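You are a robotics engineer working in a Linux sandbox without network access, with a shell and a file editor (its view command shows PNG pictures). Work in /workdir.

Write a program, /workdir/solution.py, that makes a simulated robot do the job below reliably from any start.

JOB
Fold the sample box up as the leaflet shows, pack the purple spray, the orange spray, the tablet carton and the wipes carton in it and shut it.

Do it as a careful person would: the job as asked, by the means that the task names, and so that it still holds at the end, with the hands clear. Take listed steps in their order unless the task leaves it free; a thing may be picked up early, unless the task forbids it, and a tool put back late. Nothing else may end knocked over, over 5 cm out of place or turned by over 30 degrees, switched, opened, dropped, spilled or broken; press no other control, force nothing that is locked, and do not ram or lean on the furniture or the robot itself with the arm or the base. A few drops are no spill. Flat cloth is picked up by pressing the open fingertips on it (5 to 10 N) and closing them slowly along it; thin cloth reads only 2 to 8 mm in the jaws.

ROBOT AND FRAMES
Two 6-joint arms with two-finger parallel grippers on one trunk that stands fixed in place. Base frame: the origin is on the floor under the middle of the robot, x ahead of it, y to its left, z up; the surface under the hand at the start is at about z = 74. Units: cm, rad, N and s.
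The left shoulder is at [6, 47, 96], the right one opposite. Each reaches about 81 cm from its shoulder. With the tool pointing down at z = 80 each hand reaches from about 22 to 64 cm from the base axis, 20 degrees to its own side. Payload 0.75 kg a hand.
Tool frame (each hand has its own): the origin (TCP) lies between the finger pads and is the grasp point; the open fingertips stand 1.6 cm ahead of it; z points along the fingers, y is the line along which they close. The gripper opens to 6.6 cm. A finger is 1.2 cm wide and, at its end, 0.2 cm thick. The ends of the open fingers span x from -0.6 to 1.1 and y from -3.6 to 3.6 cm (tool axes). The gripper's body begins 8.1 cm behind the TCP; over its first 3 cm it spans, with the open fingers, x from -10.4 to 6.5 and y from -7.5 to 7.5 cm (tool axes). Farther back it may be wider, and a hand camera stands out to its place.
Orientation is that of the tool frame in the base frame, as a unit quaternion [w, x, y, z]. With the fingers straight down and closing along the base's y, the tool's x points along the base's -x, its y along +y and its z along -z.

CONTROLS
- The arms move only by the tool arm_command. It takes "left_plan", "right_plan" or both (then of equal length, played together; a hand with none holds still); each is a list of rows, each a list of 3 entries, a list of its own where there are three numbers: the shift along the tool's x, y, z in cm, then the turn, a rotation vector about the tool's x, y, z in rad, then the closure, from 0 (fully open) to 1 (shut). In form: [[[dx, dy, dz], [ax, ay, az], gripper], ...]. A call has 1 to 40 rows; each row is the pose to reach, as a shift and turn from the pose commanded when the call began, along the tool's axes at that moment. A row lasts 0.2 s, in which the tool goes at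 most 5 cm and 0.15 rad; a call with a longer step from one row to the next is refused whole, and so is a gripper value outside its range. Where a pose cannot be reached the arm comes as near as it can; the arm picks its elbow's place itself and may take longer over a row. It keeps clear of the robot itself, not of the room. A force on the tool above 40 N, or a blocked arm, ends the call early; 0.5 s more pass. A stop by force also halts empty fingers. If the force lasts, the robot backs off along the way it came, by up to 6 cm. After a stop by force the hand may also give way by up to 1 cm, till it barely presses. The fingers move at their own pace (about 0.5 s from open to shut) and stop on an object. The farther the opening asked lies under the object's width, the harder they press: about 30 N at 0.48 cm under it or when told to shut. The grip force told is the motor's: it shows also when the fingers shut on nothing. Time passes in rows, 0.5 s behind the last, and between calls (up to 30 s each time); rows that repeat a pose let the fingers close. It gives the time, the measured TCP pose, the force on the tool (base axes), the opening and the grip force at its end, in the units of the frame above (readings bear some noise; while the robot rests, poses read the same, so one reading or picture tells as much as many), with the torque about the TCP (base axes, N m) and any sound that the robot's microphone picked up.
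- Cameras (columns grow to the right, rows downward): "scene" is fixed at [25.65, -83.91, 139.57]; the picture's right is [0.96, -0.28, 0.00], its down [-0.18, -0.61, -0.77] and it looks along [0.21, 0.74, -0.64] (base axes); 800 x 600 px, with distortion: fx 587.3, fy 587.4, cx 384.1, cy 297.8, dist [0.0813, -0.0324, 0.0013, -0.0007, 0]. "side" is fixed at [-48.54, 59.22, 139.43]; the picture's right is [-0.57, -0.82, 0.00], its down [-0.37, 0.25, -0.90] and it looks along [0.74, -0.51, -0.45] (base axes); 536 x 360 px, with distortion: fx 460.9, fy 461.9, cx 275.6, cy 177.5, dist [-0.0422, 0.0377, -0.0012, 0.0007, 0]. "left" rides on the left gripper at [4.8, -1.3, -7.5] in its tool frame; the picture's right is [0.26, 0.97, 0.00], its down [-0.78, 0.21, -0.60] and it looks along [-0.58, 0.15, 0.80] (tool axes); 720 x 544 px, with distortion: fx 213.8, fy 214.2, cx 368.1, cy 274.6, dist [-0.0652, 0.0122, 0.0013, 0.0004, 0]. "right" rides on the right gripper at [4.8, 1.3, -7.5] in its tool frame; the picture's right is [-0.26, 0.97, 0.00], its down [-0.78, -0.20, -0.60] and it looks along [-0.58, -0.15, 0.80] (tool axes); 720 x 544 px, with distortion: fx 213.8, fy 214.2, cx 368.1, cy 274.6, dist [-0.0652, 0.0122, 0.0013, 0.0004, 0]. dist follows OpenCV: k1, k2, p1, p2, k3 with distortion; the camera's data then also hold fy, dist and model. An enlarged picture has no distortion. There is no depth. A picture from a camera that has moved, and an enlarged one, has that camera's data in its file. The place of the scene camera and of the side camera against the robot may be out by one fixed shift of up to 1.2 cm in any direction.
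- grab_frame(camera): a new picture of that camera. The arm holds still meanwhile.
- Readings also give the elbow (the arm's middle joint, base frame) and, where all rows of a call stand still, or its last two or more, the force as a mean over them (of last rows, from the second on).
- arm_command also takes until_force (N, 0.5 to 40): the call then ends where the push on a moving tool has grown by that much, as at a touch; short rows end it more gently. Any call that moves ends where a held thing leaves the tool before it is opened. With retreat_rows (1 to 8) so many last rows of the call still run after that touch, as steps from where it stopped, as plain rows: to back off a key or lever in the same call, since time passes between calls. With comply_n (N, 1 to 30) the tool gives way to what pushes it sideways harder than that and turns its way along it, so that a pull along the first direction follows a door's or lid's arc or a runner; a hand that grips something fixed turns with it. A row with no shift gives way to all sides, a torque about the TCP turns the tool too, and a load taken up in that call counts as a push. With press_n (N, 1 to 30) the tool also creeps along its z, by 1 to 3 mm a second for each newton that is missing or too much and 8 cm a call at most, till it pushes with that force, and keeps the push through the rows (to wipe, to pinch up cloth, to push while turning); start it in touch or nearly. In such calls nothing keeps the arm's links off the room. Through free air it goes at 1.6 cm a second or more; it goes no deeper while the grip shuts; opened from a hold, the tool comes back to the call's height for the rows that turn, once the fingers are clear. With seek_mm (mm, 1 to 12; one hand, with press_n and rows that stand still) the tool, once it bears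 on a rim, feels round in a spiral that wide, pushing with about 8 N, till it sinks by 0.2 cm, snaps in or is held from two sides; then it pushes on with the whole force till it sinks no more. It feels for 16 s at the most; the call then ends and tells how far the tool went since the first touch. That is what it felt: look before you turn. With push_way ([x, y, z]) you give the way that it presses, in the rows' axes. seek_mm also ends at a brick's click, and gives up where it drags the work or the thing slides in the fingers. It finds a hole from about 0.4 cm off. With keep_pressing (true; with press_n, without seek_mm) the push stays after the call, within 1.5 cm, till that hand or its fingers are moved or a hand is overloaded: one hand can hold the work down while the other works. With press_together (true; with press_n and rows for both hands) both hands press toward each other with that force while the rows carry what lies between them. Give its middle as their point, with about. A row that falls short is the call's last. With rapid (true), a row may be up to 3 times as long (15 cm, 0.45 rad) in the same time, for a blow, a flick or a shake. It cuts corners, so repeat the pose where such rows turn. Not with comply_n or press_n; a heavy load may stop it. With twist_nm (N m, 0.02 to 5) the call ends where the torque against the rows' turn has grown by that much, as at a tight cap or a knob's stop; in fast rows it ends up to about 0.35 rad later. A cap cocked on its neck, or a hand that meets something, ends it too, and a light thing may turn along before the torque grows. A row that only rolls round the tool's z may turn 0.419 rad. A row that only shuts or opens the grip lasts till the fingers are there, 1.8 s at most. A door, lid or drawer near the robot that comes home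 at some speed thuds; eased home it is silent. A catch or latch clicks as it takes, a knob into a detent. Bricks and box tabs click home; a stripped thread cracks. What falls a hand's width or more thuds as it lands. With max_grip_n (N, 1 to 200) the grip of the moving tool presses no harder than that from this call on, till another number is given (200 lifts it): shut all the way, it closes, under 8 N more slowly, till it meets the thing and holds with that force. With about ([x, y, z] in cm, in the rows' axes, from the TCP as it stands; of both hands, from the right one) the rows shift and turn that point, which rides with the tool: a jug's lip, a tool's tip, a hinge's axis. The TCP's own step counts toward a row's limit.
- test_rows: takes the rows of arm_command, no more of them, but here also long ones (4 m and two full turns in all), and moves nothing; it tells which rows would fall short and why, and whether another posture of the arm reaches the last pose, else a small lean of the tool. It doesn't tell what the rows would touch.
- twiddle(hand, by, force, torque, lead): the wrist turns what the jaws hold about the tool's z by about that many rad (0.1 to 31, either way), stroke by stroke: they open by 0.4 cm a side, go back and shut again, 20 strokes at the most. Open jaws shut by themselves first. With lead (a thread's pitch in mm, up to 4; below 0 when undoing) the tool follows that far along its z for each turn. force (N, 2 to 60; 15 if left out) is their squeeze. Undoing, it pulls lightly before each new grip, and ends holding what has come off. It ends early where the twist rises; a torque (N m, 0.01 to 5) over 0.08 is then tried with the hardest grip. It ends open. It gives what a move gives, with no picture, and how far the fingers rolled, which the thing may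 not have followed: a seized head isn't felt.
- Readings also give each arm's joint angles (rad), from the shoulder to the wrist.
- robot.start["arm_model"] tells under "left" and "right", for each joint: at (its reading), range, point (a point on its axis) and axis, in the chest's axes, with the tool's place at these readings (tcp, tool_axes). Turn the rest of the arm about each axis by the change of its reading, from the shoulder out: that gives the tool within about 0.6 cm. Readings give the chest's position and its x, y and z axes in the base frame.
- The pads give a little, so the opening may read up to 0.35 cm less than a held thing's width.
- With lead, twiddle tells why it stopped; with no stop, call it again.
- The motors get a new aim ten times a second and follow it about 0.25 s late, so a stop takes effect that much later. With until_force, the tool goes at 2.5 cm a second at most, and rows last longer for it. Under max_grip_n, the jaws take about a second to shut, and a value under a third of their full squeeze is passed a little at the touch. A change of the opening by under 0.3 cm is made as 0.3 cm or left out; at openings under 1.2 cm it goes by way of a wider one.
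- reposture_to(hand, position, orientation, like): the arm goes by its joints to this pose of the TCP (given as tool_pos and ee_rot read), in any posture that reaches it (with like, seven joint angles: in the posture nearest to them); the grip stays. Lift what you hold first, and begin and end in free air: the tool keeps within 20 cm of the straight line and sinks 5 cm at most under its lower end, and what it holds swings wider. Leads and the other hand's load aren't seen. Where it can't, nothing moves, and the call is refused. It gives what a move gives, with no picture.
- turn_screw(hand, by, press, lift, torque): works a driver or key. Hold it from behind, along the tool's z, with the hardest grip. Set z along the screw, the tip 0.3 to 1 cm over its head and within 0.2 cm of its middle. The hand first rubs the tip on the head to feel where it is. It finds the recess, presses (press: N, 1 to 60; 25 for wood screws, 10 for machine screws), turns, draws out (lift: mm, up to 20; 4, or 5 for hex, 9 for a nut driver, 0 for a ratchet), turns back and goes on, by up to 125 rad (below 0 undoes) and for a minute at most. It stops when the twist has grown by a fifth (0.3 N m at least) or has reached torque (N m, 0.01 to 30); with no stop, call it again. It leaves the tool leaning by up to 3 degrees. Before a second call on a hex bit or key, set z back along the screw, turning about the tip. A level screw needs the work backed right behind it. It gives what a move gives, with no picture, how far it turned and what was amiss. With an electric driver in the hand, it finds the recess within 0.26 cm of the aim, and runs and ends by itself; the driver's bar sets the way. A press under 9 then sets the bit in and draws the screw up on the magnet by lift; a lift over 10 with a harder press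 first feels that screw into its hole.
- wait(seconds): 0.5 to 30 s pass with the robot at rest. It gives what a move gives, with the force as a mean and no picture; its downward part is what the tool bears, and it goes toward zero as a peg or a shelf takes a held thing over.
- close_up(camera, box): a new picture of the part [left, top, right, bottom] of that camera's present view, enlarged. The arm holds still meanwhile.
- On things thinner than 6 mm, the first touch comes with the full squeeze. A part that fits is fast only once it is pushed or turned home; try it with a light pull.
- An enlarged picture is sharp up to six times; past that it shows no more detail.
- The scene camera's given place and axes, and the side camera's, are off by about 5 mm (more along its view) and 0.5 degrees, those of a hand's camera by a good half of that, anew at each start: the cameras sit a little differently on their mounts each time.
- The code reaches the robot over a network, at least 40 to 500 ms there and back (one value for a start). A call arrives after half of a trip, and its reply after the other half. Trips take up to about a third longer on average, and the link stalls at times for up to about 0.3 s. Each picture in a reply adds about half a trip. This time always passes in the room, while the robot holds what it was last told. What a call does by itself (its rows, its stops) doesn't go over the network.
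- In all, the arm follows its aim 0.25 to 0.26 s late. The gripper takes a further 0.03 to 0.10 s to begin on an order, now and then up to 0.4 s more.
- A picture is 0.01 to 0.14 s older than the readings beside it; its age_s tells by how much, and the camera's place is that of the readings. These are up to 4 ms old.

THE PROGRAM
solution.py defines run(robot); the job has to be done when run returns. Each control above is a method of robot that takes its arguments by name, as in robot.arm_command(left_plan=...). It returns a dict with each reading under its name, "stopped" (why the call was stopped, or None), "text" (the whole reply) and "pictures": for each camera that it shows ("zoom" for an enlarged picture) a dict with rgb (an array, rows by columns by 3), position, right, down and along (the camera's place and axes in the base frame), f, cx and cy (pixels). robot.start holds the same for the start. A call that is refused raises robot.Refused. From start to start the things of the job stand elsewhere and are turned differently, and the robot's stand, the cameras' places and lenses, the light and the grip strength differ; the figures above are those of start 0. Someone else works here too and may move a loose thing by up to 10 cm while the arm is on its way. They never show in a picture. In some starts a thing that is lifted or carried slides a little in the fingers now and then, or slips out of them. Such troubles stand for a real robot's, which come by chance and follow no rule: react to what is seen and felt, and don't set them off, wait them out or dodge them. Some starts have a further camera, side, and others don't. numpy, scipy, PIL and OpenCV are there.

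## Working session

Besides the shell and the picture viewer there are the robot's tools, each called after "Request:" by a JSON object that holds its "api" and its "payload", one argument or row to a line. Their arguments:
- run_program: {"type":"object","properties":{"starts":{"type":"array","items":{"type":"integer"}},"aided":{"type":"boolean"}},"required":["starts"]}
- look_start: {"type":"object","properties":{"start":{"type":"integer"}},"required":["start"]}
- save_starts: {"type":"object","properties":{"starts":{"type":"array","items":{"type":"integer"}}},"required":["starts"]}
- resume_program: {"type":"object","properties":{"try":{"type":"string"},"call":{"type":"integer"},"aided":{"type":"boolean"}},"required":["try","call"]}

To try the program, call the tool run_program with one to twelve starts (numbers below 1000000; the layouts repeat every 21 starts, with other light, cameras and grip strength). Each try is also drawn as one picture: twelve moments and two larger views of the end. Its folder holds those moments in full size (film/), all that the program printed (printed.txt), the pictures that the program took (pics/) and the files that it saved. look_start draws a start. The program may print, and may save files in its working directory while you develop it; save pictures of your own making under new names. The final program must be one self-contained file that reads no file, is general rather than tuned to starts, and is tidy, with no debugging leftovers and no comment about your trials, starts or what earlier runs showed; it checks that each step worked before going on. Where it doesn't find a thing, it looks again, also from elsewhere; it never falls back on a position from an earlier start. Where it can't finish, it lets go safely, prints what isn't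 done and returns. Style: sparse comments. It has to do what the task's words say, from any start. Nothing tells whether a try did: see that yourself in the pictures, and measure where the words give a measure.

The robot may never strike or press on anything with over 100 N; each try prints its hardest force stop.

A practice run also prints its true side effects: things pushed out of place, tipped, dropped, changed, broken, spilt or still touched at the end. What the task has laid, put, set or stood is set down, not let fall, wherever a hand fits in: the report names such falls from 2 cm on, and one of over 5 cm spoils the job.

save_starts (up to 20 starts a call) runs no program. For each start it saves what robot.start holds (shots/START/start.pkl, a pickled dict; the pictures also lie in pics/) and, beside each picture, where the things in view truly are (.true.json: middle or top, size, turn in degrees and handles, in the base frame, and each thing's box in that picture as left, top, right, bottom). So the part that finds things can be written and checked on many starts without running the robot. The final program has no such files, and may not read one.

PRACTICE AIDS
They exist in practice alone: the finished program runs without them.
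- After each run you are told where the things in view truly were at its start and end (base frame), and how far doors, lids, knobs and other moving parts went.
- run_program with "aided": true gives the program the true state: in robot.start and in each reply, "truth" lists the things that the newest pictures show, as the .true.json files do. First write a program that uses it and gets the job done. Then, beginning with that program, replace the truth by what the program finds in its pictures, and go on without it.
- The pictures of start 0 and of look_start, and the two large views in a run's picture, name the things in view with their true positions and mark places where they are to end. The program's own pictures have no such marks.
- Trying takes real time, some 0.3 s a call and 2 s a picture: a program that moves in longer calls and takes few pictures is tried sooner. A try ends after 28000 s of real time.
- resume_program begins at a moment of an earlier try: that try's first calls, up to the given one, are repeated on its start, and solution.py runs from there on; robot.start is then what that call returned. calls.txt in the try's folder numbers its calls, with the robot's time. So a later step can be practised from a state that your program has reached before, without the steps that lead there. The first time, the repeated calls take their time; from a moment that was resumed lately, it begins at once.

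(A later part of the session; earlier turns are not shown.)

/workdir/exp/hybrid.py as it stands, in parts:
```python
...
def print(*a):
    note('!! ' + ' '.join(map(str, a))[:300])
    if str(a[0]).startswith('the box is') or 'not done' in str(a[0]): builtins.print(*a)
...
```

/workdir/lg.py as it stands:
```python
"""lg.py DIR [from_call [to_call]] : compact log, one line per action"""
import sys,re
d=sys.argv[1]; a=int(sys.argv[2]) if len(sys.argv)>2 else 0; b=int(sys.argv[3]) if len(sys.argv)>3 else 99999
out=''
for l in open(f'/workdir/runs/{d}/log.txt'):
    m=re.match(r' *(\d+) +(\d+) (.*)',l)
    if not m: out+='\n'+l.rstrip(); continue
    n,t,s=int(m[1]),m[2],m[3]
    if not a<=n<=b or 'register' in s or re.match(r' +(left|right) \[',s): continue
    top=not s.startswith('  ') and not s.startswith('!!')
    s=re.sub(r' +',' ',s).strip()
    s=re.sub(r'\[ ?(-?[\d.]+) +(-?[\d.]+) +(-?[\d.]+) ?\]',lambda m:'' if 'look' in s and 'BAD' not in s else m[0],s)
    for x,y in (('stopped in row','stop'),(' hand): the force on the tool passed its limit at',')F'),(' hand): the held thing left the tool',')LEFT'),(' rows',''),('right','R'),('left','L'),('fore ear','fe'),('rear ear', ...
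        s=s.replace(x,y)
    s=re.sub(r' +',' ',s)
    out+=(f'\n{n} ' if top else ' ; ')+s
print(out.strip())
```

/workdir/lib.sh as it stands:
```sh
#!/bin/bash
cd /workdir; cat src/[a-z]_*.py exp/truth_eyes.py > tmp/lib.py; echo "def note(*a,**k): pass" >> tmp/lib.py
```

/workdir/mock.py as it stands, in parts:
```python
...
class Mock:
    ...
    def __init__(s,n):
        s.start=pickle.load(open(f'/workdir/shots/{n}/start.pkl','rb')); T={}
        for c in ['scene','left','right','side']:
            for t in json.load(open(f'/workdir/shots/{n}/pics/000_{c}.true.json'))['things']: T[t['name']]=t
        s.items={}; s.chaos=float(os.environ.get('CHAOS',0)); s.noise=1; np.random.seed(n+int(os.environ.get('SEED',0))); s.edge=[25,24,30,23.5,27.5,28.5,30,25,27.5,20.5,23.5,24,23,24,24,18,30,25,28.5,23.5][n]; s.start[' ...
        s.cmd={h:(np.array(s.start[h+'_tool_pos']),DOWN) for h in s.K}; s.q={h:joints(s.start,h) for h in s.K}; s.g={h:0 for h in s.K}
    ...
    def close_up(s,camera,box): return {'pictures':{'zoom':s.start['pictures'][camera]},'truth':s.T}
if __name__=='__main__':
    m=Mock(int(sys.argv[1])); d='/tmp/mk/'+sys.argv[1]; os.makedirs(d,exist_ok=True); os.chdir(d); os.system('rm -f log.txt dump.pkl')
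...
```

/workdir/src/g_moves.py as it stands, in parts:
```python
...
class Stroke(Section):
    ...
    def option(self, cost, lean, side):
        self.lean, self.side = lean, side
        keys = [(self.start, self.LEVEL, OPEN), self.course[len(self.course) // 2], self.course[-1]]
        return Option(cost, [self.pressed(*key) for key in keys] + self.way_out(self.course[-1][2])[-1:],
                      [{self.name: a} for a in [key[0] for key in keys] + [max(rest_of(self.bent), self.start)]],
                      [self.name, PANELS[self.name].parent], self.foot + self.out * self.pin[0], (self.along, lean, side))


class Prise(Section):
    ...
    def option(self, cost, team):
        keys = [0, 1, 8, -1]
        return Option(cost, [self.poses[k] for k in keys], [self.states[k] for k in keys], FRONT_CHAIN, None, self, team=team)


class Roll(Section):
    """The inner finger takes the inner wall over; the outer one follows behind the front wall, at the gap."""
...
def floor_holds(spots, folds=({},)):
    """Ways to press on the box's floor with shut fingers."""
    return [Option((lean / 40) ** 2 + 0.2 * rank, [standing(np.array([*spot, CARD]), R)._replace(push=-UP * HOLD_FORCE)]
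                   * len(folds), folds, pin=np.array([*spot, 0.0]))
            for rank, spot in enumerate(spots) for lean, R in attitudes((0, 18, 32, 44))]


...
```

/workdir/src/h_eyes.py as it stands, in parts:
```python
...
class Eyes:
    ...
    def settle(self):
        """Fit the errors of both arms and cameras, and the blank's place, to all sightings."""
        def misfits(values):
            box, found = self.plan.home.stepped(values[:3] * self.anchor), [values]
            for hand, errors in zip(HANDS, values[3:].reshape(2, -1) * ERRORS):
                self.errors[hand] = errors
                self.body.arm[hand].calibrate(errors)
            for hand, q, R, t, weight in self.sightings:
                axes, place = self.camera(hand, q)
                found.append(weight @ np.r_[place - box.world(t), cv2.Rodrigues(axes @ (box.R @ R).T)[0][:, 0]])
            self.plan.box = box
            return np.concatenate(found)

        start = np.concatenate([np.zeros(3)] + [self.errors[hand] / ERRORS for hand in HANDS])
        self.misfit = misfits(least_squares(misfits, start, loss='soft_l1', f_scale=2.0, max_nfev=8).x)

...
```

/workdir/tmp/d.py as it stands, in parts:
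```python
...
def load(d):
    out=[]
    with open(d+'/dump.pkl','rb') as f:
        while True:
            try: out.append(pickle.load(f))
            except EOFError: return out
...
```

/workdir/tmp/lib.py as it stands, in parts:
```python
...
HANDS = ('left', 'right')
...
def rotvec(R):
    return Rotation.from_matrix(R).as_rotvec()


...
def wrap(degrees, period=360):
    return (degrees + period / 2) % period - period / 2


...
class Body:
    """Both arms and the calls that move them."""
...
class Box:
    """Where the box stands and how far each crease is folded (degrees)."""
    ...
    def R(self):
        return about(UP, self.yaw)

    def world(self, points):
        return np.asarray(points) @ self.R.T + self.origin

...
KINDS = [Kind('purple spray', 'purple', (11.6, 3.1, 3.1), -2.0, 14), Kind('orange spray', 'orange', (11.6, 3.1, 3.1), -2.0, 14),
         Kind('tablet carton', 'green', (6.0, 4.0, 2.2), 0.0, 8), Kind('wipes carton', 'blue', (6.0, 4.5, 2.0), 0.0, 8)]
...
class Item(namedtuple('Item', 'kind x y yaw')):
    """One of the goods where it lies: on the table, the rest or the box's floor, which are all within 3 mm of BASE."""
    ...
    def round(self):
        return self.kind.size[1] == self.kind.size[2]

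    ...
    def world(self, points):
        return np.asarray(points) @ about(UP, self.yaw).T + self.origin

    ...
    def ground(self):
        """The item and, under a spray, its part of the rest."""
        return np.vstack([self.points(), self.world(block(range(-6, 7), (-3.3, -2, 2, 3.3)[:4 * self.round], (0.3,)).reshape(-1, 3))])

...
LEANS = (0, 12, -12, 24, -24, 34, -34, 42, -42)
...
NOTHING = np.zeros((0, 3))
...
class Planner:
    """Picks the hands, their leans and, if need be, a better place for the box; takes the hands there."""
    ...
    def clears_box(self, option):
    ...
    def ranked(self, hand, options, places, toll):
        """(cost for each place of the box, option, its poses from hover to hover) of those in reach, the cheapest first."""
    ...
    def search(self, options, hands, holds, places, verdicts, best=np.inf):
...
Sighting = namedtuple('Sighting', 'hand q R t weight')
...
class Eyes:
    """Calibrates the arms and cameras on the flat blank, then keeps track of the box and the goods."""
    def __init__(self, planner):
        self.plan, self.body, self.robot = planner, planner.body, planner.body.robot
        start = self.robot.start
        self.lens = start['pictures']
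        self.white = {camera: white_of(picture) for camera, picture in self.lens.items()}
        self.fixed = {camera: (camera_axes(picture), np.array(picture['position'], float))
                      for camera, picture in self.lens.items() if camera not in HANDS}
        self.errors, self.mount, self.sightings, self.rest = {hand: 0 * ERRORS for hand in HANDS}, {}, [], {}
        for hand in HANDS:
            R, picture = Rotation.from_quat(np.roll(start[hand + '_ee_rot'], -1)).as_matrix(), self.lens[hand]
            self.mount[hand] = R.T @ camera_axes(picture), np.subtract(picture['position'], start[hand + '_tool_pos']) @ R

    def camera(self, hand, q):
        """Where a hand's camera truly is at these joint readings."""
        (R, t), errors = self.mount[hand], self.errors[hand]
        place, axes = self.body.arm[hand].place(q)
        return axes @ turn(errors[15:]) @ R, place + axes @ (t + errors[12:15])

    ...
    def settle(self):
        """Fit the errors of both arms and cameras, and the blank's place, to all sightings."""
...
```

```bash
cd /workdir
grep -v register runs/088_start14/log.txt | head -8 | cut -c1-220; python3 lg.py 088_start14 107 | cut -c1-250 | head -12;  python3 lg.py 088_start14 990 | cut -c1-420 | head -12
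```

```text
   0    0 home (44.1,-19.7,-10)  | (41.8,-18.6,-11) 
 110  147 surveyed (43.0,-18.9,-10)  -10.07 edge 25.5 fixed ['scene', 'side'] n [13, 13] misfit 4.82 | (41.8,-18.6,-11) 
 110  147    left [-1.03  0.53 -0.18  0.55 -0.05  1.77  0.45 -0.64  0.38 -0.16 -0.07  0.03 -0.01  0.05 -0.05 -0.11 -0.   -0.03]
 110  147    right [-0.39  0.7  -1.4  -0.3   1.13 -1.57  0.56 -0.14 -0.    0.01 -0.01 -0.01  0.05  0.01  0.01 -0.03  0.07 -0.02]
 124  164    miss right -0.00
 131  170  drag right to (37.0,-12.9,-10) | (38.1,-14.3,-7) side+=0 side-=0
 140  180 stroke right side+ (3, 0, -1) plan 42 peak 29
 144  184    miss right 0.15
110 surveyed (43.0,-18.9,-10) -10.07 edge 25.5 fixed ['scene','s'] n [13,13] misfit 4.82 (41.8,-18.6,-11) ; m-0.00
131 drag R to (37.0,-12.9,-10) (38.1,-14.3,-7) s+0 s-0
140 S R s+ (3,0,-1) p42 k29 ; m0.15 ; op 4.51(5.74) 0N (37.9,-14.3,-8) s+1 ; lk3 BAD [ 0.59 -0.03 -0.45] (37.4,-14.4,-8) s+1
165 S R s+ (5.5,-12,-1) p43 k30 ; m0.14 ; op 4.7(5.73) 5N (37.2,-14.4,-8) s+34 ; lk2 BAD [ 0.61 0.09 -0.88] (36.7,-14.4,-8) s+12 ; lk1 {'s+': -5} (36.7,-14.4,-8)
190 S R s+ (5.5,-12,-1) p50 k29 ; m0.13 ; op 4.7(5.53) 2N (36.5,-14.5,-9) s+46 ; lk2 BAD [ 0.53 0.24 -0.67] (36.2,-14.6,-9) s+20
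215 S R s+ (5.5,-12,-1) p70 k28 ; m0.02 ; op 4.4(4.83) 6N (36.1,-14.6,-10) s+65 ; lk2 BAD [ 0.56 0.24 -0.82] (35.8,-14.7,-10) s+31
240 S R s+ (3,-12,-1) p94 k28 ; m0.00 ; op 3.23(3.90) 0N (35.7,-14.7,-11) s+94 ; lk3 BAD [ 0.52 0.09 -0.59] (34.3,-14.6,-11) s+48
267 S R s+ (0,-12,-1) p153 k28 ; m0.05 ; op 1.26(1.17) 16N (34.2,-14.8,-11) s+142 ; lk2 (34.1,-14.7,-11) s+75 fe+-1 re+-1
296 S R s+ (0,-12,-1) p165 k26 ; m-0.00 ; op 1.22(1.09) 16N (34.2,-14.9,-11) s+161 ; lk2 (34.0,-14.9,-11) s+86 fe+-37 re+-37
321 S R s+ (0,-12,-1) p163 k24 ; m-0.00 ; op 1.26(1.25) 10N (34.1,-14.9,-11) s+161 ; lk2 (33.9,-15.0,-11) s+91 fe+-41 re+-41 ; lk1 BAD [-0.56 -0.17 -1.08] (33.9,-15.0,-11) ; lk2 BAD [-0.55 -0.05 -0.75] (39.1,-14.7,-36) s+88
358 drag R to (39.6,-15.1,-36) (39.1,-14.7,-36) s+88 s-0 ; lk1 BAD [ 0.38 0.56 -0.86] (39.1,-14.7,-36)
367 S R s- (-3,0,1) p42 k33 ; m0.50 ; op 4.46(5.74) 0N (39.8,-15.2,-36) s-0 ; lk2 (40.1,-15.5,-36) s-0 ; lk2 BAD [ 0.36 0.51 -0.78] (40.1,-15.5,-36)
; lk2 BAD [-0.5 -0.22 -0.34] (36.1,-11.3,-1) s+88
991 drag R to (36.9,-11.5,-0) (36.1,-11.3,-1) s+88 s-90
1004 prise L - -8.0 0 ; !! stop 3 (L)F 40 N,of 3 ; lk2 (36.9,-11.0,-1) f0 s+88 s-87 ; lk1 BAD [-0.63 -0.23 -0.57] (36.9,-11.0,-1) ; lk2 BAD [-0.56 -0.36 -0.91] (40.9,-14.1,-1) s+88
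1046 drag R to (42.0,-14.5,-1) (40.9,-14.1,-1) s+88 s-87
1059 prise L - -8.0 12 ; down (41.0,-14.3,-2) f4 rim2 i1 s+88 s-90 ; up (41.0,-14.3,-2) f58 rim8 i7 s+88 s-90 fe+75 fe-92 ; lk2 {'s+': -16} (40.9,-14.2,-2) f26 s+88 s-90 ; lk1 {'s+': 5} (40.9,-14.2,-2) ; lk2 {'f': 13} (37.0,-10.8,-2) s+83
1107 drag R to (38.0,-11.5,-1) (37.0,-10.8,-2) s+83 s-90 ; lk2 (33.0,-10.5,-12) s+83
1124 drag R to (33.8,-11.4,-12) (33.0,-10.5,-12) s+83 s-90 ; !! no hand can get there
1142 straighten R s+ ; lk2 (33.4,-10.5,-13) s+85 ; lk2 (30.0,-10.6,-13) s+85
1171 drag R to (30.9,-10.5,-12) (30.0,-10.6,-13) s+85 s-90 ; !! no hand can get there ; !! no hand can get there ; !! no hand can get there ; !! no hand can get there ; !! the f wall does not lock; not done: folding it,packing it,shutting it
```

View /workdir/runs/088_start14/film.png

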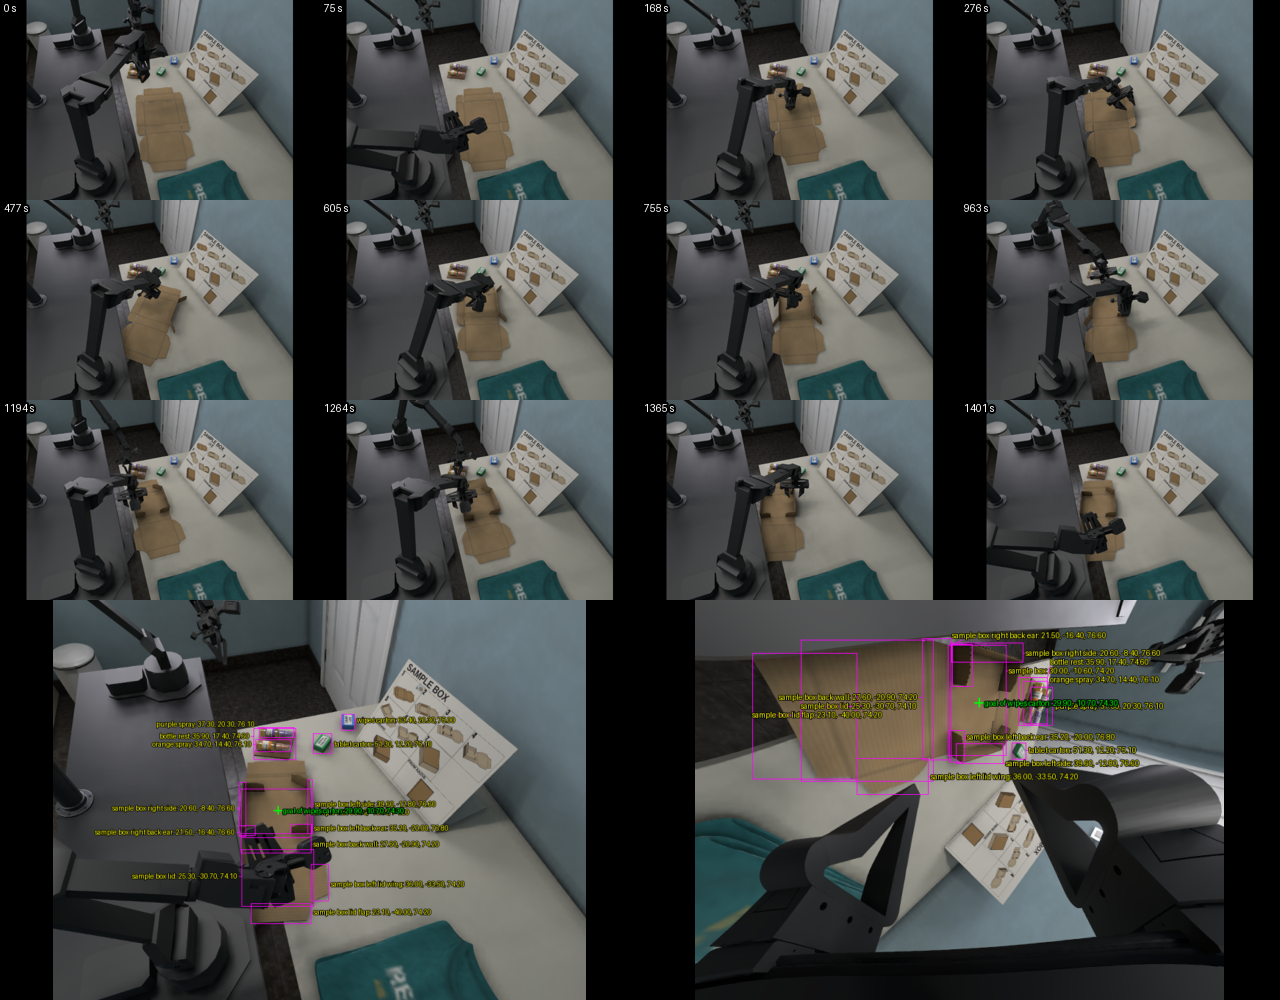

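```bash
cd /workdir && grep -h surveyed runs/088_*/log.txt | sed -E 's/.*surveyed//' | cut -c1-130; cat > tmp/cal.py <<'E'
from tmp.d import *
class R0:
    pass
def eyes_of(d):
    n=int(d.split('start')[1])%21
    r=R0(); r.start=pickle.load(open(f'shots/{n}/start.pkl','rb'))
    e=Eyes(Planner(Body(r))); S=[x for x in load(d) if x['what']=='survey'][0]
    e.sightings=[Sighting(*s) for s in S['sightings']]; return e,S
if __name__=='__main__':
    e,S=eyes_of(sys.argv[1])
    for anchor_home,nf in ((S['home'],1),(S['home'],4),(S['truth'],4)):
        e.plan.home=Box(anchor_home['x'],anchor_home['y'],anchor_home['yaw']); e.errors={h:S['errors'][h]*(nf==1) for h in HANDS}
        for _ in range(nf): e.settle()
        b=e.plan.box; print('%.2f %.2f %.2f'%(b.x,b.y,b.yaw), np.sqrt((e.misfit[39:]**2).mean()))
        print(np.linalg.norm(e.misfit[39:].reshape(-1,6),axis=1).round(1))
        for h in HANDS: print(e.errors[h]*np.repeat([57.3,57.3,1,57.3,1,57.3],3))
    for s in e.sightings:
        axes,place=e.camera(s.hand,s.q); print(s.hand[0],place-b.world(s.t),np.degrees(rotvec(axes@(b.R@s.R).T)),s.q)
E
PYTHONPATH=$PYTHONPATH:. python3 tmp/cal.py runs/088_start14
```

```text
 (43.8,-14.3,-15)  -14.96 edge 24.5 fixed ['scene', 'side'] n [13, 13] misfit 0.92 | (43.4,-14.5,-15) 
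 (43.6,-8.7,-27)  -26.74 edge 24.0 fixed ['scene', 'side'] n [13, 13] misfit 0.87 | (43.4,-9.1,-27) 
 (43.0,-18.9,-10)  -10.07 edge 25.5 fixed ['scene', 'side'] n [13, 13] misfit 4.82 | (41.8,-18.6,-11) 
 (41.4,-4.1,-4)  -3.78 edge 29.5 fixed ['scene', 'side'] n [13, 13] misfit 1.16 | (41.3,-4.1,-4) 
 (35.4,-6.8,31)  30.91 edge 19.0 fixed ['scene', 'side'] n [13, 13] misfit 1.28 | (35.3,-6.8,31) 
 (44.2,-18.0,2)  1.93 edge 23.5 fixed ['scene', 'side'] n [13, 13] misfit 0.82 | (44.8,-18.3,2) 
 (46.0,-2.6,22)  22.25 edge 29.0 fixed ['scene', 'side'] n [13, 12] misfit 1.44 | (46.2,-2.8,22) 
 (38.7,-8.9,-4)  -3.83 edge 19.5 fixed ['scene', 'side'] n [13, 13] misfit 1.45 | (38.3,-8.9,-4) 
41.71 -18.45 -10.45 0.7344462008586201
[1.3 1.2 1.1 1.3 0.7 1.4 1.5 1.5 3.  2.  1.3 1.3 0.8 1.2 1.  1.6 1.6 1.2 3.6 1.6 2.2 2.1 2.5 1.6 2.7 2. ]
[-0.28  0.25  0.24  0.75 -0.09  2.07  0.07  0.    0.37  0.05 -0.18  0.01  0.13  0.01 -0.3  -0.2  -0.22 -0.03]
[ 0.12  0.54 -0.15  0.01  0.46 -1.02  0.12 -0.07  0.07  0.19 -0.37  0.    0.3   0.29 -0.4  -0.36  0.3  -0.03]
42.01 -18.53 -10.34 0.94046644464572
[2.2 1.9 1.1 2.2 1.5 1.9 1.7 1.5 4.1 2.6 2.2 1.6 1.2 1.8 1.1 2.3 1.5 2.3 3.  2.9 2.8 3.1 2.5 1.1 3.3 3.1]
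[-0.4   0.27  0.17  0.72 -0.16  2.03  0.17 -0.01  0.38 -0.04 -0.16  0.01  0.05  0.03 -0.13 -0.13 -0.1  -0.03]
[ 0.17  0.36 -0.12  0.01  0.42 -1.07  0.47 -0.21  0.28  0.13 -0.13  0.01  0.35  0.32 -0.2  -0.27  0.21 -0.04]
41.59 -18.49 -10.55 0.7344579358343835
[1.3 1.2 1.1 1.3 0.7 1.4 1.5 1.5 3.  2.  1.3 1.3 0.8 1.2 1.  1.6 1.6 1.2 3.6 1.6 2.2 2.1 2.5 1.6 2.7 2. ]
[-0.18  0.25  0.24  0.75 -0.09  2.06  0.08  0.03  0.37  0.05 -0.18  0.01  0.13  0.01 -0.3  -0.2  -0.22 -0.03]
[ 0.02  0.54 -0.15  0.01  0.46 -1.02 -0.05 -0.04  0.07  0.19 -0.37 -0.    0.3   0.29 -0.4  -0.36  0.3  -0.03]
l [-0.79 -0.58 -0.18] [ 0.59 -0.87  0.68] [0.73 0.2  1.43 0.   1.53 0.73]
l [-0.03  0.03 -0.12] [-0.12 -0.    0.03] [-0.13 -0.55  2.61  0.86  1.15 -0.66]
r [-0.16  0.06 -0.12] [-0.11 -0.28 -0.03] [ 0.9   0.23  1.38 -0.    1.53  0.9 ]
r [-0.05  0.02 -0.01] [ 0.02 -0.02 -0.07] [-0.15 -0.57  2.6   0.88  1.14 -0.62]
l [ 0.01 -0.01  0.  ] [ 0.01 -0.04 -0.05] [ 0.83  0.44  1.73  0.8   0.63 -0.6 ]
l [ 0.04  0.02 -0.02] [-0.11  0.1   0.01] [ 1.05  0.78  1.15  0.51  0.7  -0.89]
l [-0.03  0.04 -0.02] [ 0.01 -0.11 -0.07] [ 1.13  0.56  1.4  -0.16  0.86 -1.2 ]
l [-0.    0.06 -0.09] [-0.22  0.06  0.07] [ 1.25  0.81  0.98 -0.36  1.26 -1.85]
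l [ 0.19 -0.04  0.1 ] [0.16 0.25 0.  ] [ 0.9   0.69  1.28 -0.12  0.52 -2.21]
l [-0.05 -0.01  0.12] [ 0.21 -0.02  0.02] [ 0.82  0.42  1.74  0.81  0.64 -2.17]
l [ 0.03 -0.03 -0.09] [-0.02 -0.06 -0.03] [ 1.25  0.79  1.01 -0.36  1.25  0.51]
l [-0.07 -0.03 -0.07] [ 0.01 -0.19  0.03] [0.95 0.59 1.35 0.25 0.93 0.78]
l [-0.08 -0.05  0.02] [ 0.18 -0.16  0.05] [0.83 0.46 1.76 0.85 0.59 1.7 ]
l [-0.01  0.   -0.03] [-0.06 -0.04 -0.12] [1.05 0.78 1.17 0.52 0.69 2.25]
l [-0.02  0.02 -0.03] [-0.05 -0.01 -0.08] [ 1.26  0.8   0.99 -0.36  1.26  2.08]
r [ 0.04 -0.05  0.04] [0.03 0.11 0.24] [ 0.62  0.25  2.02  0.93  0.66 -0.04]
r [-0.1  -0.01 -0.13] [-0.05 -0.28  0.03] [0.95 0.62 1.26 0.   1.26 0.99]
r [-0.01 -0.03  0.07] [ 0.1   0.1  -0.03] [ 0.85 -0.12  2.47 -0.46  0.86  1.98]
r [ 0.18  0.07 -0.11] [-0.01  0.2   0.25] [-0.02  0.61  1.31  0.24  1.47  2.32]
r [-0.07 -0.02 -0.07] [ 0.1   0.1  -0.08] [-0.41 -0.    2.4   0.66  1.14  2.36]
r [-0.14  0.1  -0.02] [-0.07 -0.24 -0.19] [ 0.11 -0.42  2.72  0.38  0.59 -1.72]
r [-0.1   0.1   0.05] [-0.15 -0.04 -0.12] [-0.41  0.05  2.4   0.68  1.1  -2.4 ]
r [0.14 0.02 0.06] [-0.16  0.03  0.15] [-0.31  0.5   1.68  0.66  1.27 -2.15]
r [ 0.09  0.08 -0.06] [-0.09  0.17  0.03] [ 0.29  0.81  0.99  0.3   1.52 -2.07]
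r [-0.15  0.15 -0.11] [-0.23 -0.13  0.2 ] [ 0.96  0.5   1.52 -0.2   1.4  -2.1 ]
r [-0.11 -0.13  0.03] [ 0.09 -0.21 -0.1 ] [ 0.78  0.19  2.14 -1.    0.52 -2.31]
```

```bash
cd /workdir && sed -i 's/f_scale=2.0, max_nfev=8)/f_scale=2.0, max_nfev=40)/' src/h_eyes.py && ./lib.sh && cat > tmp/feas.py <<'E'
from tmp.cal import *
import time
d=sys.argv[1]; e,S=eyes_of(d); plan=e.plan
plan.home=Box(S['truth']['x'],S['truth']['y'],S['truth']['yaw']); plan.table_edge=S['edge']
D=load(d); L=[x for x in D if x['what']=='look'][-1]
plan.box=Box(*L['true']); print(L['true'])
for k in KINDS:
    g=[x for x in D if x['what']=='spot' and x['kind']==k.name and x['got']]
    it=Item(k,*g[-1]['got']); plan.goods[k]=it; e.rest[k]=it.ground() if it.round else NOTHING; print(it[1:])
plan.things=np.vstack([NOTHING,*e.rest.values(),*(i.ground() for i in plan.goods.values())])
opts=[Roll(plan.box,0,lean,side).option((lean/30)**2) for lean in LEANS for side in (1,-1)]
holds=floor_holds([(0,-3),(0,-5.5),(4,-3),(-4,-3)])
print([(o.args.lean,o.args.side) for o in opts if plan.clears_box(o)])
base=plan.box
for yaw in (-24,-12,0,12,24):
    print('yaw',yaw)
    for y in (-16,-14,-12,-10,-8):
        row=[]
        for x in (30,33,36,39,42):
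            plan.box=Box(x,y,yaw,base.angles)
            c,ch=plan.search(opts,HANDS,holds,[plan.box],{})
            r=plan.ranked('left',opts,[plan.box],0)
            row.append(f'{c:5.1f}' if ch else ' room' if r else '  -  ')
        print(y,*row)
E
PYTHONPATH=$PYTHONPATH:. python3 tmp/feas.py runs/088_start14
```

```text
(30.0, -10.6, -13.0, {'front': 12.2, 'rim': 0.9, 'inner': 1.1, 'back': -0.0, 'lid': 0.0, 'flap': 0.1, 'side+': 84.8, 'side-': 89.9, 'fore ear+': 57.4, 'fore ear-': 92.1, 'rear ear+': 87.0, 'rear ear-': 94.4, 'wing+': 0.8, 'wing-': 0.1})
(np.float64(38.655639981165415), np.float64(19.48892053219729), np.float64(336.0))
(np.float64(36.28932561089253), np.float64(14.361915036844888), np.float64(-12.0))
(np.float64(52.09550729031271), np.float64(11.981776616438054), np.float64(46.5))
(np.float64(64.16639900436917), np.float64(20.20769476151476), np.float64(72.75))
[(0, 1), (0, -1), (12, 1), (12, -1), (-12, 1), (-12, -1), (24, 1), (24, -1), (-24, 1), (-24, -1), (34, 1), (-34, -1)]
yaw -24
-16   -     -     -     -     -  
-14   -     -     -     -     -  
-12  room   -     -    24.1   -  
-10  room   7.1   -     5.0  room
-8  room  room  room  room  room
yaw -12
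-16   -     -     -     -     -  
-14   -     -     -     -     -  
-12   -     -     -     -     -  
-10  25.0   -     -     -     -  
-8  room  room  room  room   -  
yaw 0
-16   -     -     -     -     -  
-14   -     -     -     -     -  
-12   -     -     -    room  room
-10   9.4   -     -    room  room
-8  room  room   -    room  room
yaw 12
-16   -     -     -     -     -  
-14   -     -     -     -     -  
-12   -     -     -     -     -  
-10  19.8   -     -     -     -  
-8   1.7  room   -     -    room
yaw 24
-16   -     -     -     -     -  
-14   -     -     -     -     -  
-12   -     -     -     -     -  
-10  11.1   -     -     -     -  
-8  room   5.2   -     -     -  
```

```bash
cd /workdir && python3 lg.py 088_start0 1330 | cut -c1-520 | head -22; echo; python3 lg.py 088_start5 1330 | cut -c1-640 | head -22
```

```text
1333 lift R ('-',1,78,24) ; mL0.02 ; top op 0.23 (33.9,-11.5,23) back78 lid-0 re+89 re-92 w+93 w-91 ; lk6 {'rim': -4,'i': 5,'fe+': -7} (33.8,-11.3,24) back28 lid-0 ; lk1 {'rim': -5,'i': 5,'fe+': -7} (33.8,-11.3,24) ; lk1 {'rim': -5,'i': 4,'fe+': -7} (31.8,-2.3,12)
1384 drag R to (32.2,-2.3,12) (31.8,-2.3,12) s+90 s-90 ; check purple spray False [ 4.03 22.16 0.3 ] 57 err 0.0,0.7,4 true 31.5,19.7,76.1,65 tilt 90
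1398 pick L purple spray (Grip(spin0,lean-12,along0,width3.1),0) err 0.4,0.5,1 true 31.5,19.7,76.1,65 tilt 90 ; between True err 0.4,0.8,2 true 31.5,19.7,76.1,65 tilt 90 ; mL0.30 ; gripped 2.95 13.3N err 0.8,0.2,1 true 31.1,20.0,76.2,65 tilt 90 ; lk1 {'rim': -5,'i': 4,'fe+': -7} (31.8,-2.3,12)
1416 put [ 0.02 -5.63 0.3 ] 0 cost 1.0 op 2.95 err 1.2,0.1,1 true 32.4,-7.8,82.8,11 tilt 90 ; down -0.06 op 2.95 err 1.1,0.1,1 true 32.5,-7.8,75.8,11 tilt 90 ; check purple spray True [-0.27 -5.58 0.3 ] -0 err 0.8,0.2,1 true 32.5,-7.9,75.8,11 tilt 90 ; check orange spray False [ 9.23 18.16 0.3 ] 55 err 0.6,0.4,2 true 36.9,17.1,76.1,65 tilt 90
1439 pick L orange spray (Grip(spin180,lean-12,along0,width3.1),0) err -1.7,-4.6,-179 true 36.9,17.1,76.1,65 tilt 90
1447 pick L orange spray (Grip(spin180,lean-12,along0,width3.1),0) err 0.6,0.5,-2 true 36.9,17.1,76.1,65 tilt 90
1455 pick L orange spray (Grip(spin180,lean-12,along0,width3.1),0) err -1.7,-4.5,-179 true 36.9,17.1,76.1,65 tilt 90
1463 pick L orange spray (Grip(spin180,lean-12,along0,width3.1),0) err 0.6,0.5,-2 true 36.9,17.1,76.1,65 tilt 90 ; !! the orange spray does not stay where it is ; lk2 {'rim': -4,'i': 5,'fe+': -5} (31.8,-2.2,12) ; check orange spray False [ 9.07 18.3 0.3 ] 56 err 0.1,0.5,3 true 36.9,17.1,76.1,65 tilt 90
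1483 pick L orange spray (Grip(spin180,lean0,along0,width3.1),0) err 0.3,0.1,0 true 36.9,17.1,76.1,65 tilt 90 ; between True err -1.9,-4.6,179 true 36.9,17.1,76.1,65 tilt 90 ; !! the orange spray is not between the fingers ; lk1 BAD [ 0.17 -0.67 -0.61] {'rim': -4,'i': 5,'s-': -4,'fe+': -4} (31.8,-2.2,12) ; check orange spray False [ 8.89 17.82 0.3 ] 53 err 0.3,0.2,0 true 36.9,17.1,76.1,65 tilt 90
1505 pick L orange spray (Grip(spin0,lean12,along0,width3.1),0) err 0.2,0.3,1 true 36.9,17.1,76.1,65 tilt 90 ; between True err 0.2,0.4,2 true 36.9,17.1,76.1,65 tilt 90 ; mL0.35 ; gripped 2.95 14.5N err 0.1,0.5,1 true 37.0,16.9,76.2,65 tilt 90 ; lk1 {'rim': -4,'i': 5,'fe+': -4} (31.8,-2.2,12)
1525 put [ 1.61 -1.74 0.3 ] 180 cost 7.9 op 2.95 err 0.2,0.0,0 true 34.0,-3.6,82.1,192 tilt 90 ; down 0.47 op 2.95 err -0.0,0.2,1 true 34.2,-3.8,75.8,191 tilt 90 ; check orange spray True [ 1.73 -1.72 0.3 ] 180 err 0.2,0.1,-1 true 34.1,-3.6,75.8,193 tilt 90 ; check tablet carton False [37.37 11.24 0.3 ] 133 err 0.2,0.3,8 true 66.2,16.3,75.1,137 tilt 0
1546 pick L tablet carton (Grip(spin180,lean-34,along-1.2,width4.0),10) err 0.1,0.5,2 true 66.2,16.3,75.1,137 tilt 0 ; between True err 0.0,0.5,2 true 66.2,16.3,75.1,137 tilt 0 ; mL-0.21 ; gripped 4.1 5.6N err -0.1,0.4,4 true 66.4,16.4,75.3,136 tilt 0 ; lk1 {'rim': -4,'i': 5,'fe+': -4} (31.8,-2.2,12)
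1564 put [-0.15 2.42 0.3 ] -180 cost 3.9 op 4.1 err -0.1,0.0,3 true 31.8,0.1,81.5,-171 tilt 10 ; down 0.07 op 3.95 err -0.3,0.2,2 true 32.0,-0.1,75.4,-170 tilt 0 ; check tablet carton True [0.55 2.25 0.3 ] -3 err 0.5,0.0,0 true 32.0,0.1,75.4,-171 tilt 0 ; check wipes carton False [26.18 14.97 0.3 ] -5 err 0.8,-0.6,-84 true 54.1,18.5,75.0,91 tilt 0
1585 pick L wipes carton (Grip(spin180,lean12,along0,width4.5),0) err 0.3,0.1,1 true 54.1,18.5,75.0,91 tilt 0
1593 pick L wipes carton (Grip(spin0,lean12,along0,width4.5),0) err 0.3,0.1,-1 true 54.1,18.5,75.0,91 tilt 0 ; between True err 0.3,-0.0,-0 true 54.1,18.5,75.0,91 tilt 0 ; mL-0.32 ; gripped 4.4 6.3N err -0.1,0.2,0 true 54.5,18.4,75.1,90 tilt 0 ; lk1 {'rim': -4,'i': 5,'fe+': -4} (31.8,-2.2,12)
1611 put [16.94 7.86 0.3 ] 78 cost 20.5 op 4.4 err 0.7,-0.2,0 true 46.3,9.2,81.3,90 tilt 1 ; down 0.16 op 4.45 err 0.9,0.0,0 true 46.1,9.0,75.0,90 tilt 0 ; check wipes carton False [16.38 8. 0.3 ] 79 err 0.3,0.0,2 true 46.1,9.0,75.0,90 tilt 0
1629 pick L wipes carton (Grip(spin0,lean12,along0,width4.5),0) err 0.3,0.1,0 true 46.1,9.0,75.0,90 tilt 0 ; between True err 0.3,-0.0,1 true 46.1,9.0,75.0,90 tilt 0 ; mL-0.29 ; gripped 4.42 6.1N err 0.1,0.2,1 true 46.3,8.9,75.1,89 tilt 0 ; lk1 {'rim': -4,'i': 5,'fe+': -4} (31.8,-2.2,12)
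1647 put [16.31 4.63 0.3 ] 107 cost 20.5 op 4.42 err 0.5,-0.5,0 true 46.5,6.5,81.4,120 tilt 1 ; down 0.16 op 4.42 err 0.5,-0.5,0 true 46.5,6.5,75.0,120 tilt 0 ; check wipes carton False [16.08 5.24 0.3 ] -72 err 0.1,0.1,1 true 46.5,6.5,75.0,120 tilt 0
1668 pick L wipes carton (Grip(spin180,lean-12,along0,width4.5),0) err 0.3,0.2,0 true 46.5,6.5,75.0,120 tilt 0 ; between True err 0.4,0.3,2 true 46.5,6.5,75.0,120 tilt 0 ; mL-0.34 ; gripped 4.42 6.6N err 0.3,0.2,0 true 46.5,6.5,75.1,120 tilt 0 ; lk2 {'rim': -5,'i': 5,'fe+': -5} (31.8,-2.2,12)
1687 put [16.28 4.76 0.3 ] 108 cost 20.5 op 4.42 err 0.4,0.0,0 true 46.6,6.0,81.3,120 tilt 1 ; down 0.17 op 4.42 err 0.4,0.0,0 true 46.6,6.0,75.0,120 tilt 0 ; check wipes carton False [16.22 4.96 0.3 ] 109 err 0.3,0.2,2 true 46.6,6.0,75.0,120 tilt 0
1705 pick L wipes carton (Grip(spin180,lean-12,along0,width4.5),0) err 0.3,0.3,0 true 46.6,6.0,75.0,120 tilt 0 ; between True err 0.3,0.3,0 true 46.6,6.0,75.0,120 tilt 0 ; mL-0.24 ; gripped 4.42 5.8N err 0.3,0.4,0 true 46.6,5.9,75.1,120 tilt 0 ; lk2 {'rim': -5,'i': 5,'fe+': -5} (31.8,-2.2,12)
1724 put [16.3 4.74 0.3 ] 108 cost 20.5 op 4.42 err 0.5,-0.2,0 true 46.5,6.2,81.1,120 tilt 1 ; down -0.14 op 4.45 err 0.6,-0.3,1 true 46.4,6.3,75.0,119 tilt 0 ; check wipes carton False [16.22 5.2 0.3 ] 109 err 0.4,0.1,2 true 46.4,6.3,75.0,119 tilt 0

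; lk3 {'rim': -6,'i': 4} (50.6,2.0,-35) flap40 ; lk1 {'rim': -6} (50.6,2.0,-35)
1344 S R flap (0,0,1) p113 k33 ; m-0.08 ; op 2.42(2.64) 0N (50.6,2.0,-35) flap110 ; lk2 {'rim': -6,'i': 5} (51.0,2.4,-35) flap55 ; lk2 {'rim': -6,'i': 5} (51.0,2.4,-35) ; lk1 {'rim': -6,'i': 5} (38.7,-9.5,-24)
1382 drag L to (38.8,-9.5,-24) (38.7,-9.5,-24) s+89 s-90 ; lk1 {'rim': -6,'i': 5} (38.7,-9.5,-24)
1395 lift R ('+',1,78,24) ; mL-0.28 ; top op 0.22 (38.8,-9.6,-24) back-0 lid4 re+88 re-89 w+90 w-88 ; lk6 {'rim': -6,'i': 6} (38.7,-9.7,-25) back23 lid-1 ; lk1 {'rim': -7,'i': 6} (38.7,-9.7,-25) ; lk1 {'rim': -7,'i': 6} (34.6,-1.0,-12)
1446 drag R to (34.5,-0.5,-12) (34.6,-1.0,-12) s+90 s-90 ; check purple spray False [ 0.67 27.76 0.3 ] 96 err -0.2,0.7,2 true 41.0,25.5,76.1,82 tilt 90
1460 pick L purple spray (Grip(spin0,lean24,along0,width3.1),0) err -0.2,0.3,-0 true 41.0,25.5,76.1,82 tilt 90 ; between True err -0.3,0.4,0 true 41.0,25.5,76.1,82 tilt 90 ; mL0.03 ; gripped 2.94 11.5N err 0.2,0.2,1 true 40.6,25.6,76.2,81 tilt 90 ; lk1 {'rim': -7,'i': 6} (34.6,-1.0,-12)
1480 put [ 0.13 -5.58 0.3 ] 180 cost 0.2 op 2.94 err 0.0,-0.0,0 true 33.3,-6.4,82.8,168 tilt 90 ; down -0.40 op 2.94 err -0.1,0.1,0 true 33.4,-6.5,75.8,168 tilt 90 ; check purple spray True [-0.29 -5.58 0.3 ] -180 err -0.5,0.2,1 true 33.4,-6.5,75.9,168 tilt 90 ; check orange spray False [ 7. 28.26 0.3 ] 93 err -0.1,0.8,0 true 46.9,24.6,76.1,81 tilt 90
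1501 pick L orange spray (Grip(spin180,lean0,along0,width3.1),0) err -0.0,0.2,-1 true 46.9,24.6,76.1,81 tilt 90 ; between True err -0.8,-4.9,-179 true 46.9,24.6,76.1,81 tilt 90 ; !! the orange spray is not between the fingers ; lk2 {'rim': -8,'i': 4} (34.6,-1.1,-12) ; check orange spray False [ 6.83 27.71 0.3 ] 92 err -0.2,0.2,0 true 46.9,24.6,76.1,81 tilt 90
1524 pick L orange spray (Grip(spin0,lean0,along0,width3.1),0) err -0.2,0.4,0 true 46.9,24.6,76.1,81 tilt 90 ; between True err -0.5,0.5,3 true 46.9,24.6,76.1,81 tilt 90 ; mL0.03 ; gripped 2.94 12.1N err 0.2,0.4,0 true 46.5,24.6,76.2,81 tilt 90 ; lk1 {'rim': -7,'i': 5} (34.6,-1.1,-12)
1542 put [-1.42 -1.9 0.3 ] 0 cost 8.4 op 2.94 err 0.5,-0.5,1 true 32.1,-1.8,82.9,-12 tilt 90 ; down -0.21 op 2.94 err 0.5,-0.5,1 true 32.1,-1.8,75.8,-12 tilt 90 ; check orange spray True [-2.05 -1.48 0.3 ] -0 err -0.0,0.2,0 true 32.1,-2.0,75.9,-12 tilt 90 ; check tablet carton False [29.73 32.66 0.3 ] -11 err -0.4,-0.1,1 true 70.6,25.2,75.1,-24 tilt 0
1563 pick L tablet carton (Grip(spin0,lean-34,along-1.2,width4.0),0) err -0.7,0.2,0 true 70.6,25.2,75.1,-24 tilt 0 ; between True err -0.7,0.4,1 true 70.6,25.2,75.1,-24 tilt 0 ; mL-0.47 ; gripped 3.94 7.4N err -0.6,0.5,-2 true 70.5,24.9,75.2,-22 tilt 0 ; lk2 {'rim': -8,'i': 5} (34.6,-1.1,-12)
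1582 put [ 9.89 15.26 0.3 ] 11 cost 20.5 op 3.94 err -0.7,0.2,-3 true 47.7,11.8,82.4,3 tilt 0 ; down -0.48 op 3.94 err -0.6,0.4,-2 true 47.6,11.6,75.2,2 tilt 0 ; check tablet carton False [10.2 14.93 0.3 ] 12 err -0.4,0.0,-1 true 47.6,11.6,75.1,2 tilt 0
1600 pick L tablet carton (Grip(spin0,lean-12,along0,width4.0),0) err -0.3,0.1,-0 true 47.6,11.6,75.1,2 tilt 0 ; between True err -0.3,0.1,2 true 47.6,11.6,75.1,2 tilt 0 ; mL-0.46 ; gripped 3.91 8.2N err -0.4,0.2,-0 true 47.7,11.5,75.3,2 tilt 0 ; lk1 {'rim': -8,'i': 5} (34.6,-1.1,-12)
1618 put [-3.62 3.65 0.3 ] -90 cost 0.2 op 3.91 err -0.1,-0.1,-0 true 31.5,3.4,81.7,-101 tilt 0 ; down 0.23 op 3.91 err 0.1,1.1,1 true 31.3,2.2,75.4,-102 tilt 0 ; check tablet carton True [-3.66 2.62 0.3 ] 89 err -0.2,0.2,-1 true 31.3,2.1,75.4,-102 tilt 0 ; check wipes carton False [22.17 22.71 0.3 ] 90 err -0.3,0.0,1 true 60.8,16.8,75.0,-103 tilt 0
1639 pick L wipes carton (Grip(spin270,lean-24,along0,width6.0),0) err -0.5,0.3,-2 true 60.8,16.8,75.0,-103 tilt 0 ; between True err -0.6,0.3,0 true 60.8,16.8,75.0,-103 tilt 0 ; mL-0.44 ; gripped 5.89 5.9N err -0.5,0.2,-1 true 60.8,16.9,75.2,-104 tilt 0 ; lk1 {'rim': -8,'i': 5,'w+': -4} (34.6,-1.2,-12)
1657 put [3.68 2.96 0.3 ] 0 cost 0.3 op 5.89 err -0.3,0.2,-2 true 38.7,0.9,81.8,170 tilt 1 ; down 0.05 op 5.92 err -0.3,0.1,-2 true 38.7,1.0,75.3,170 tilt 0 ; check wipes carton True [3.57 2.85 0.3 ] 1 err -0.2,0.0,-0 true 38.5,1.0,75.3,170 tilt 0 ; check purple spray True [ 0.04 -5.81 0.3 ] -177 err -0.3,-0.2,4 true 33.4,-6.6,75.9,168 tilt 90 ; check orange spray True [-1.88 -2.22 0.3 ] -3 err -0.1,-0.2,-3 true 32.0,-2.7,75.9,-12 tilt 90 ; check tablet carton True [-3.6 2.62 0.3 ] 90 err -0.1,0.1,0 true 31.3,2.1,75.4,-102 tilt 0 ; check wipes carton True [3.57 2.88 0.3 ] 2 err -0.2,0.0,0 true 38.5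,1.0,75.3,170 tilt 0 ; lk1 {'rim': 
1685 push -12 -45 0 -46 (34.6,-1.2,-12) back23 lid-1 flap55 re+86 re-89 w+90 w-88 ; mL-0.20 ; ajar (34.7,-1.4,-12) back90 lid59 flap55 w+90 w-88 ; caught (34.7,-1.2,-11) back90 lid62 flap57 ; tuck [-0. 0. -0.18] (34.7,-1.3,-12) back88 lid68 flap102 ; tuck [-0. 0. -0.01] (34.7,-1.3,-11) back88 lid79 flap101 ; rolled (34.5,-1.3,-11) back88 lid88 flap91 ; pressed (34.5,-1.3,-11) back87 lid94 flap86 w+90 w-88 ; lk2 {'rim': -9,'re+': -4,'w+': -4} (34.6,-1.3,-11) lid94 ; !! the box is folded,packed and shut
```

```bash
cd /workdir && cat > tmp/sp.py <<'E'
from tmp.d import *
def pics_of(d):
    """camera -> list of (call?, path) matched by position"""
    return sorted(glob.glob(d+'/pics/*.png'),key=lambda p:int(os.path.basename(p).split('_')[0]))
if __name__=='__main__':
    d='runs/088_start0'; S=[e for e in load(d) if e['what']=='spot' and e['kind']=='orange spray']
    print(len(S),len(pics_of(d)),[os.path.basename(p) for p in pics_of(d)[-6:]])
    for e in S:
        if e['got'] and e['true'] and abs(wrap(e['got'][2]-e['true']['yaw']-90))>90: print([(v['camera'],v['call']) for v in e['views']],end=' ')
    print(); print(json.load(open(pics_of(d)[-1].replace('.png','.json'))).keys())
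E
PYTHONPATH=$PYTHONPATH:. python3 tmp/sp.py; grep -c -E "grab_frame|close_up" runs/088_start0/calls.txt; ls runs/088_start0/pics | grep png | sed -n '20,26p'; grep -v test_rows runs/088_start0/calls.txt | grep -n -E "grab|close" | sed -n '17,23p'
```

```text
60 427 ['1824_left.png', '1825_left.png', '1831_left.png', '1834_left.png', '1846_left.png', '1847_zoom.png']
[('left', 1439)] [('left', 1455)] [('left', 1486)] 
dict_keys(['position', 'right', 'down', 'along', 'f', 'cx', 'cy', 'age_s'])
423
075_right.png
081_right.png
085_right.png
091_right.png
095_right.png
1005_right.png
100_right.png
49:65 103.2 s grab_frame
52:69 108.3 s grab_frame
55:73 115.5 s grab_frame
58:77 121.4 s grab_frame
61:81 127.3 s grab_frame
65:87 138.2 s grab_frame
68:91 144.8 s grab_frame
```

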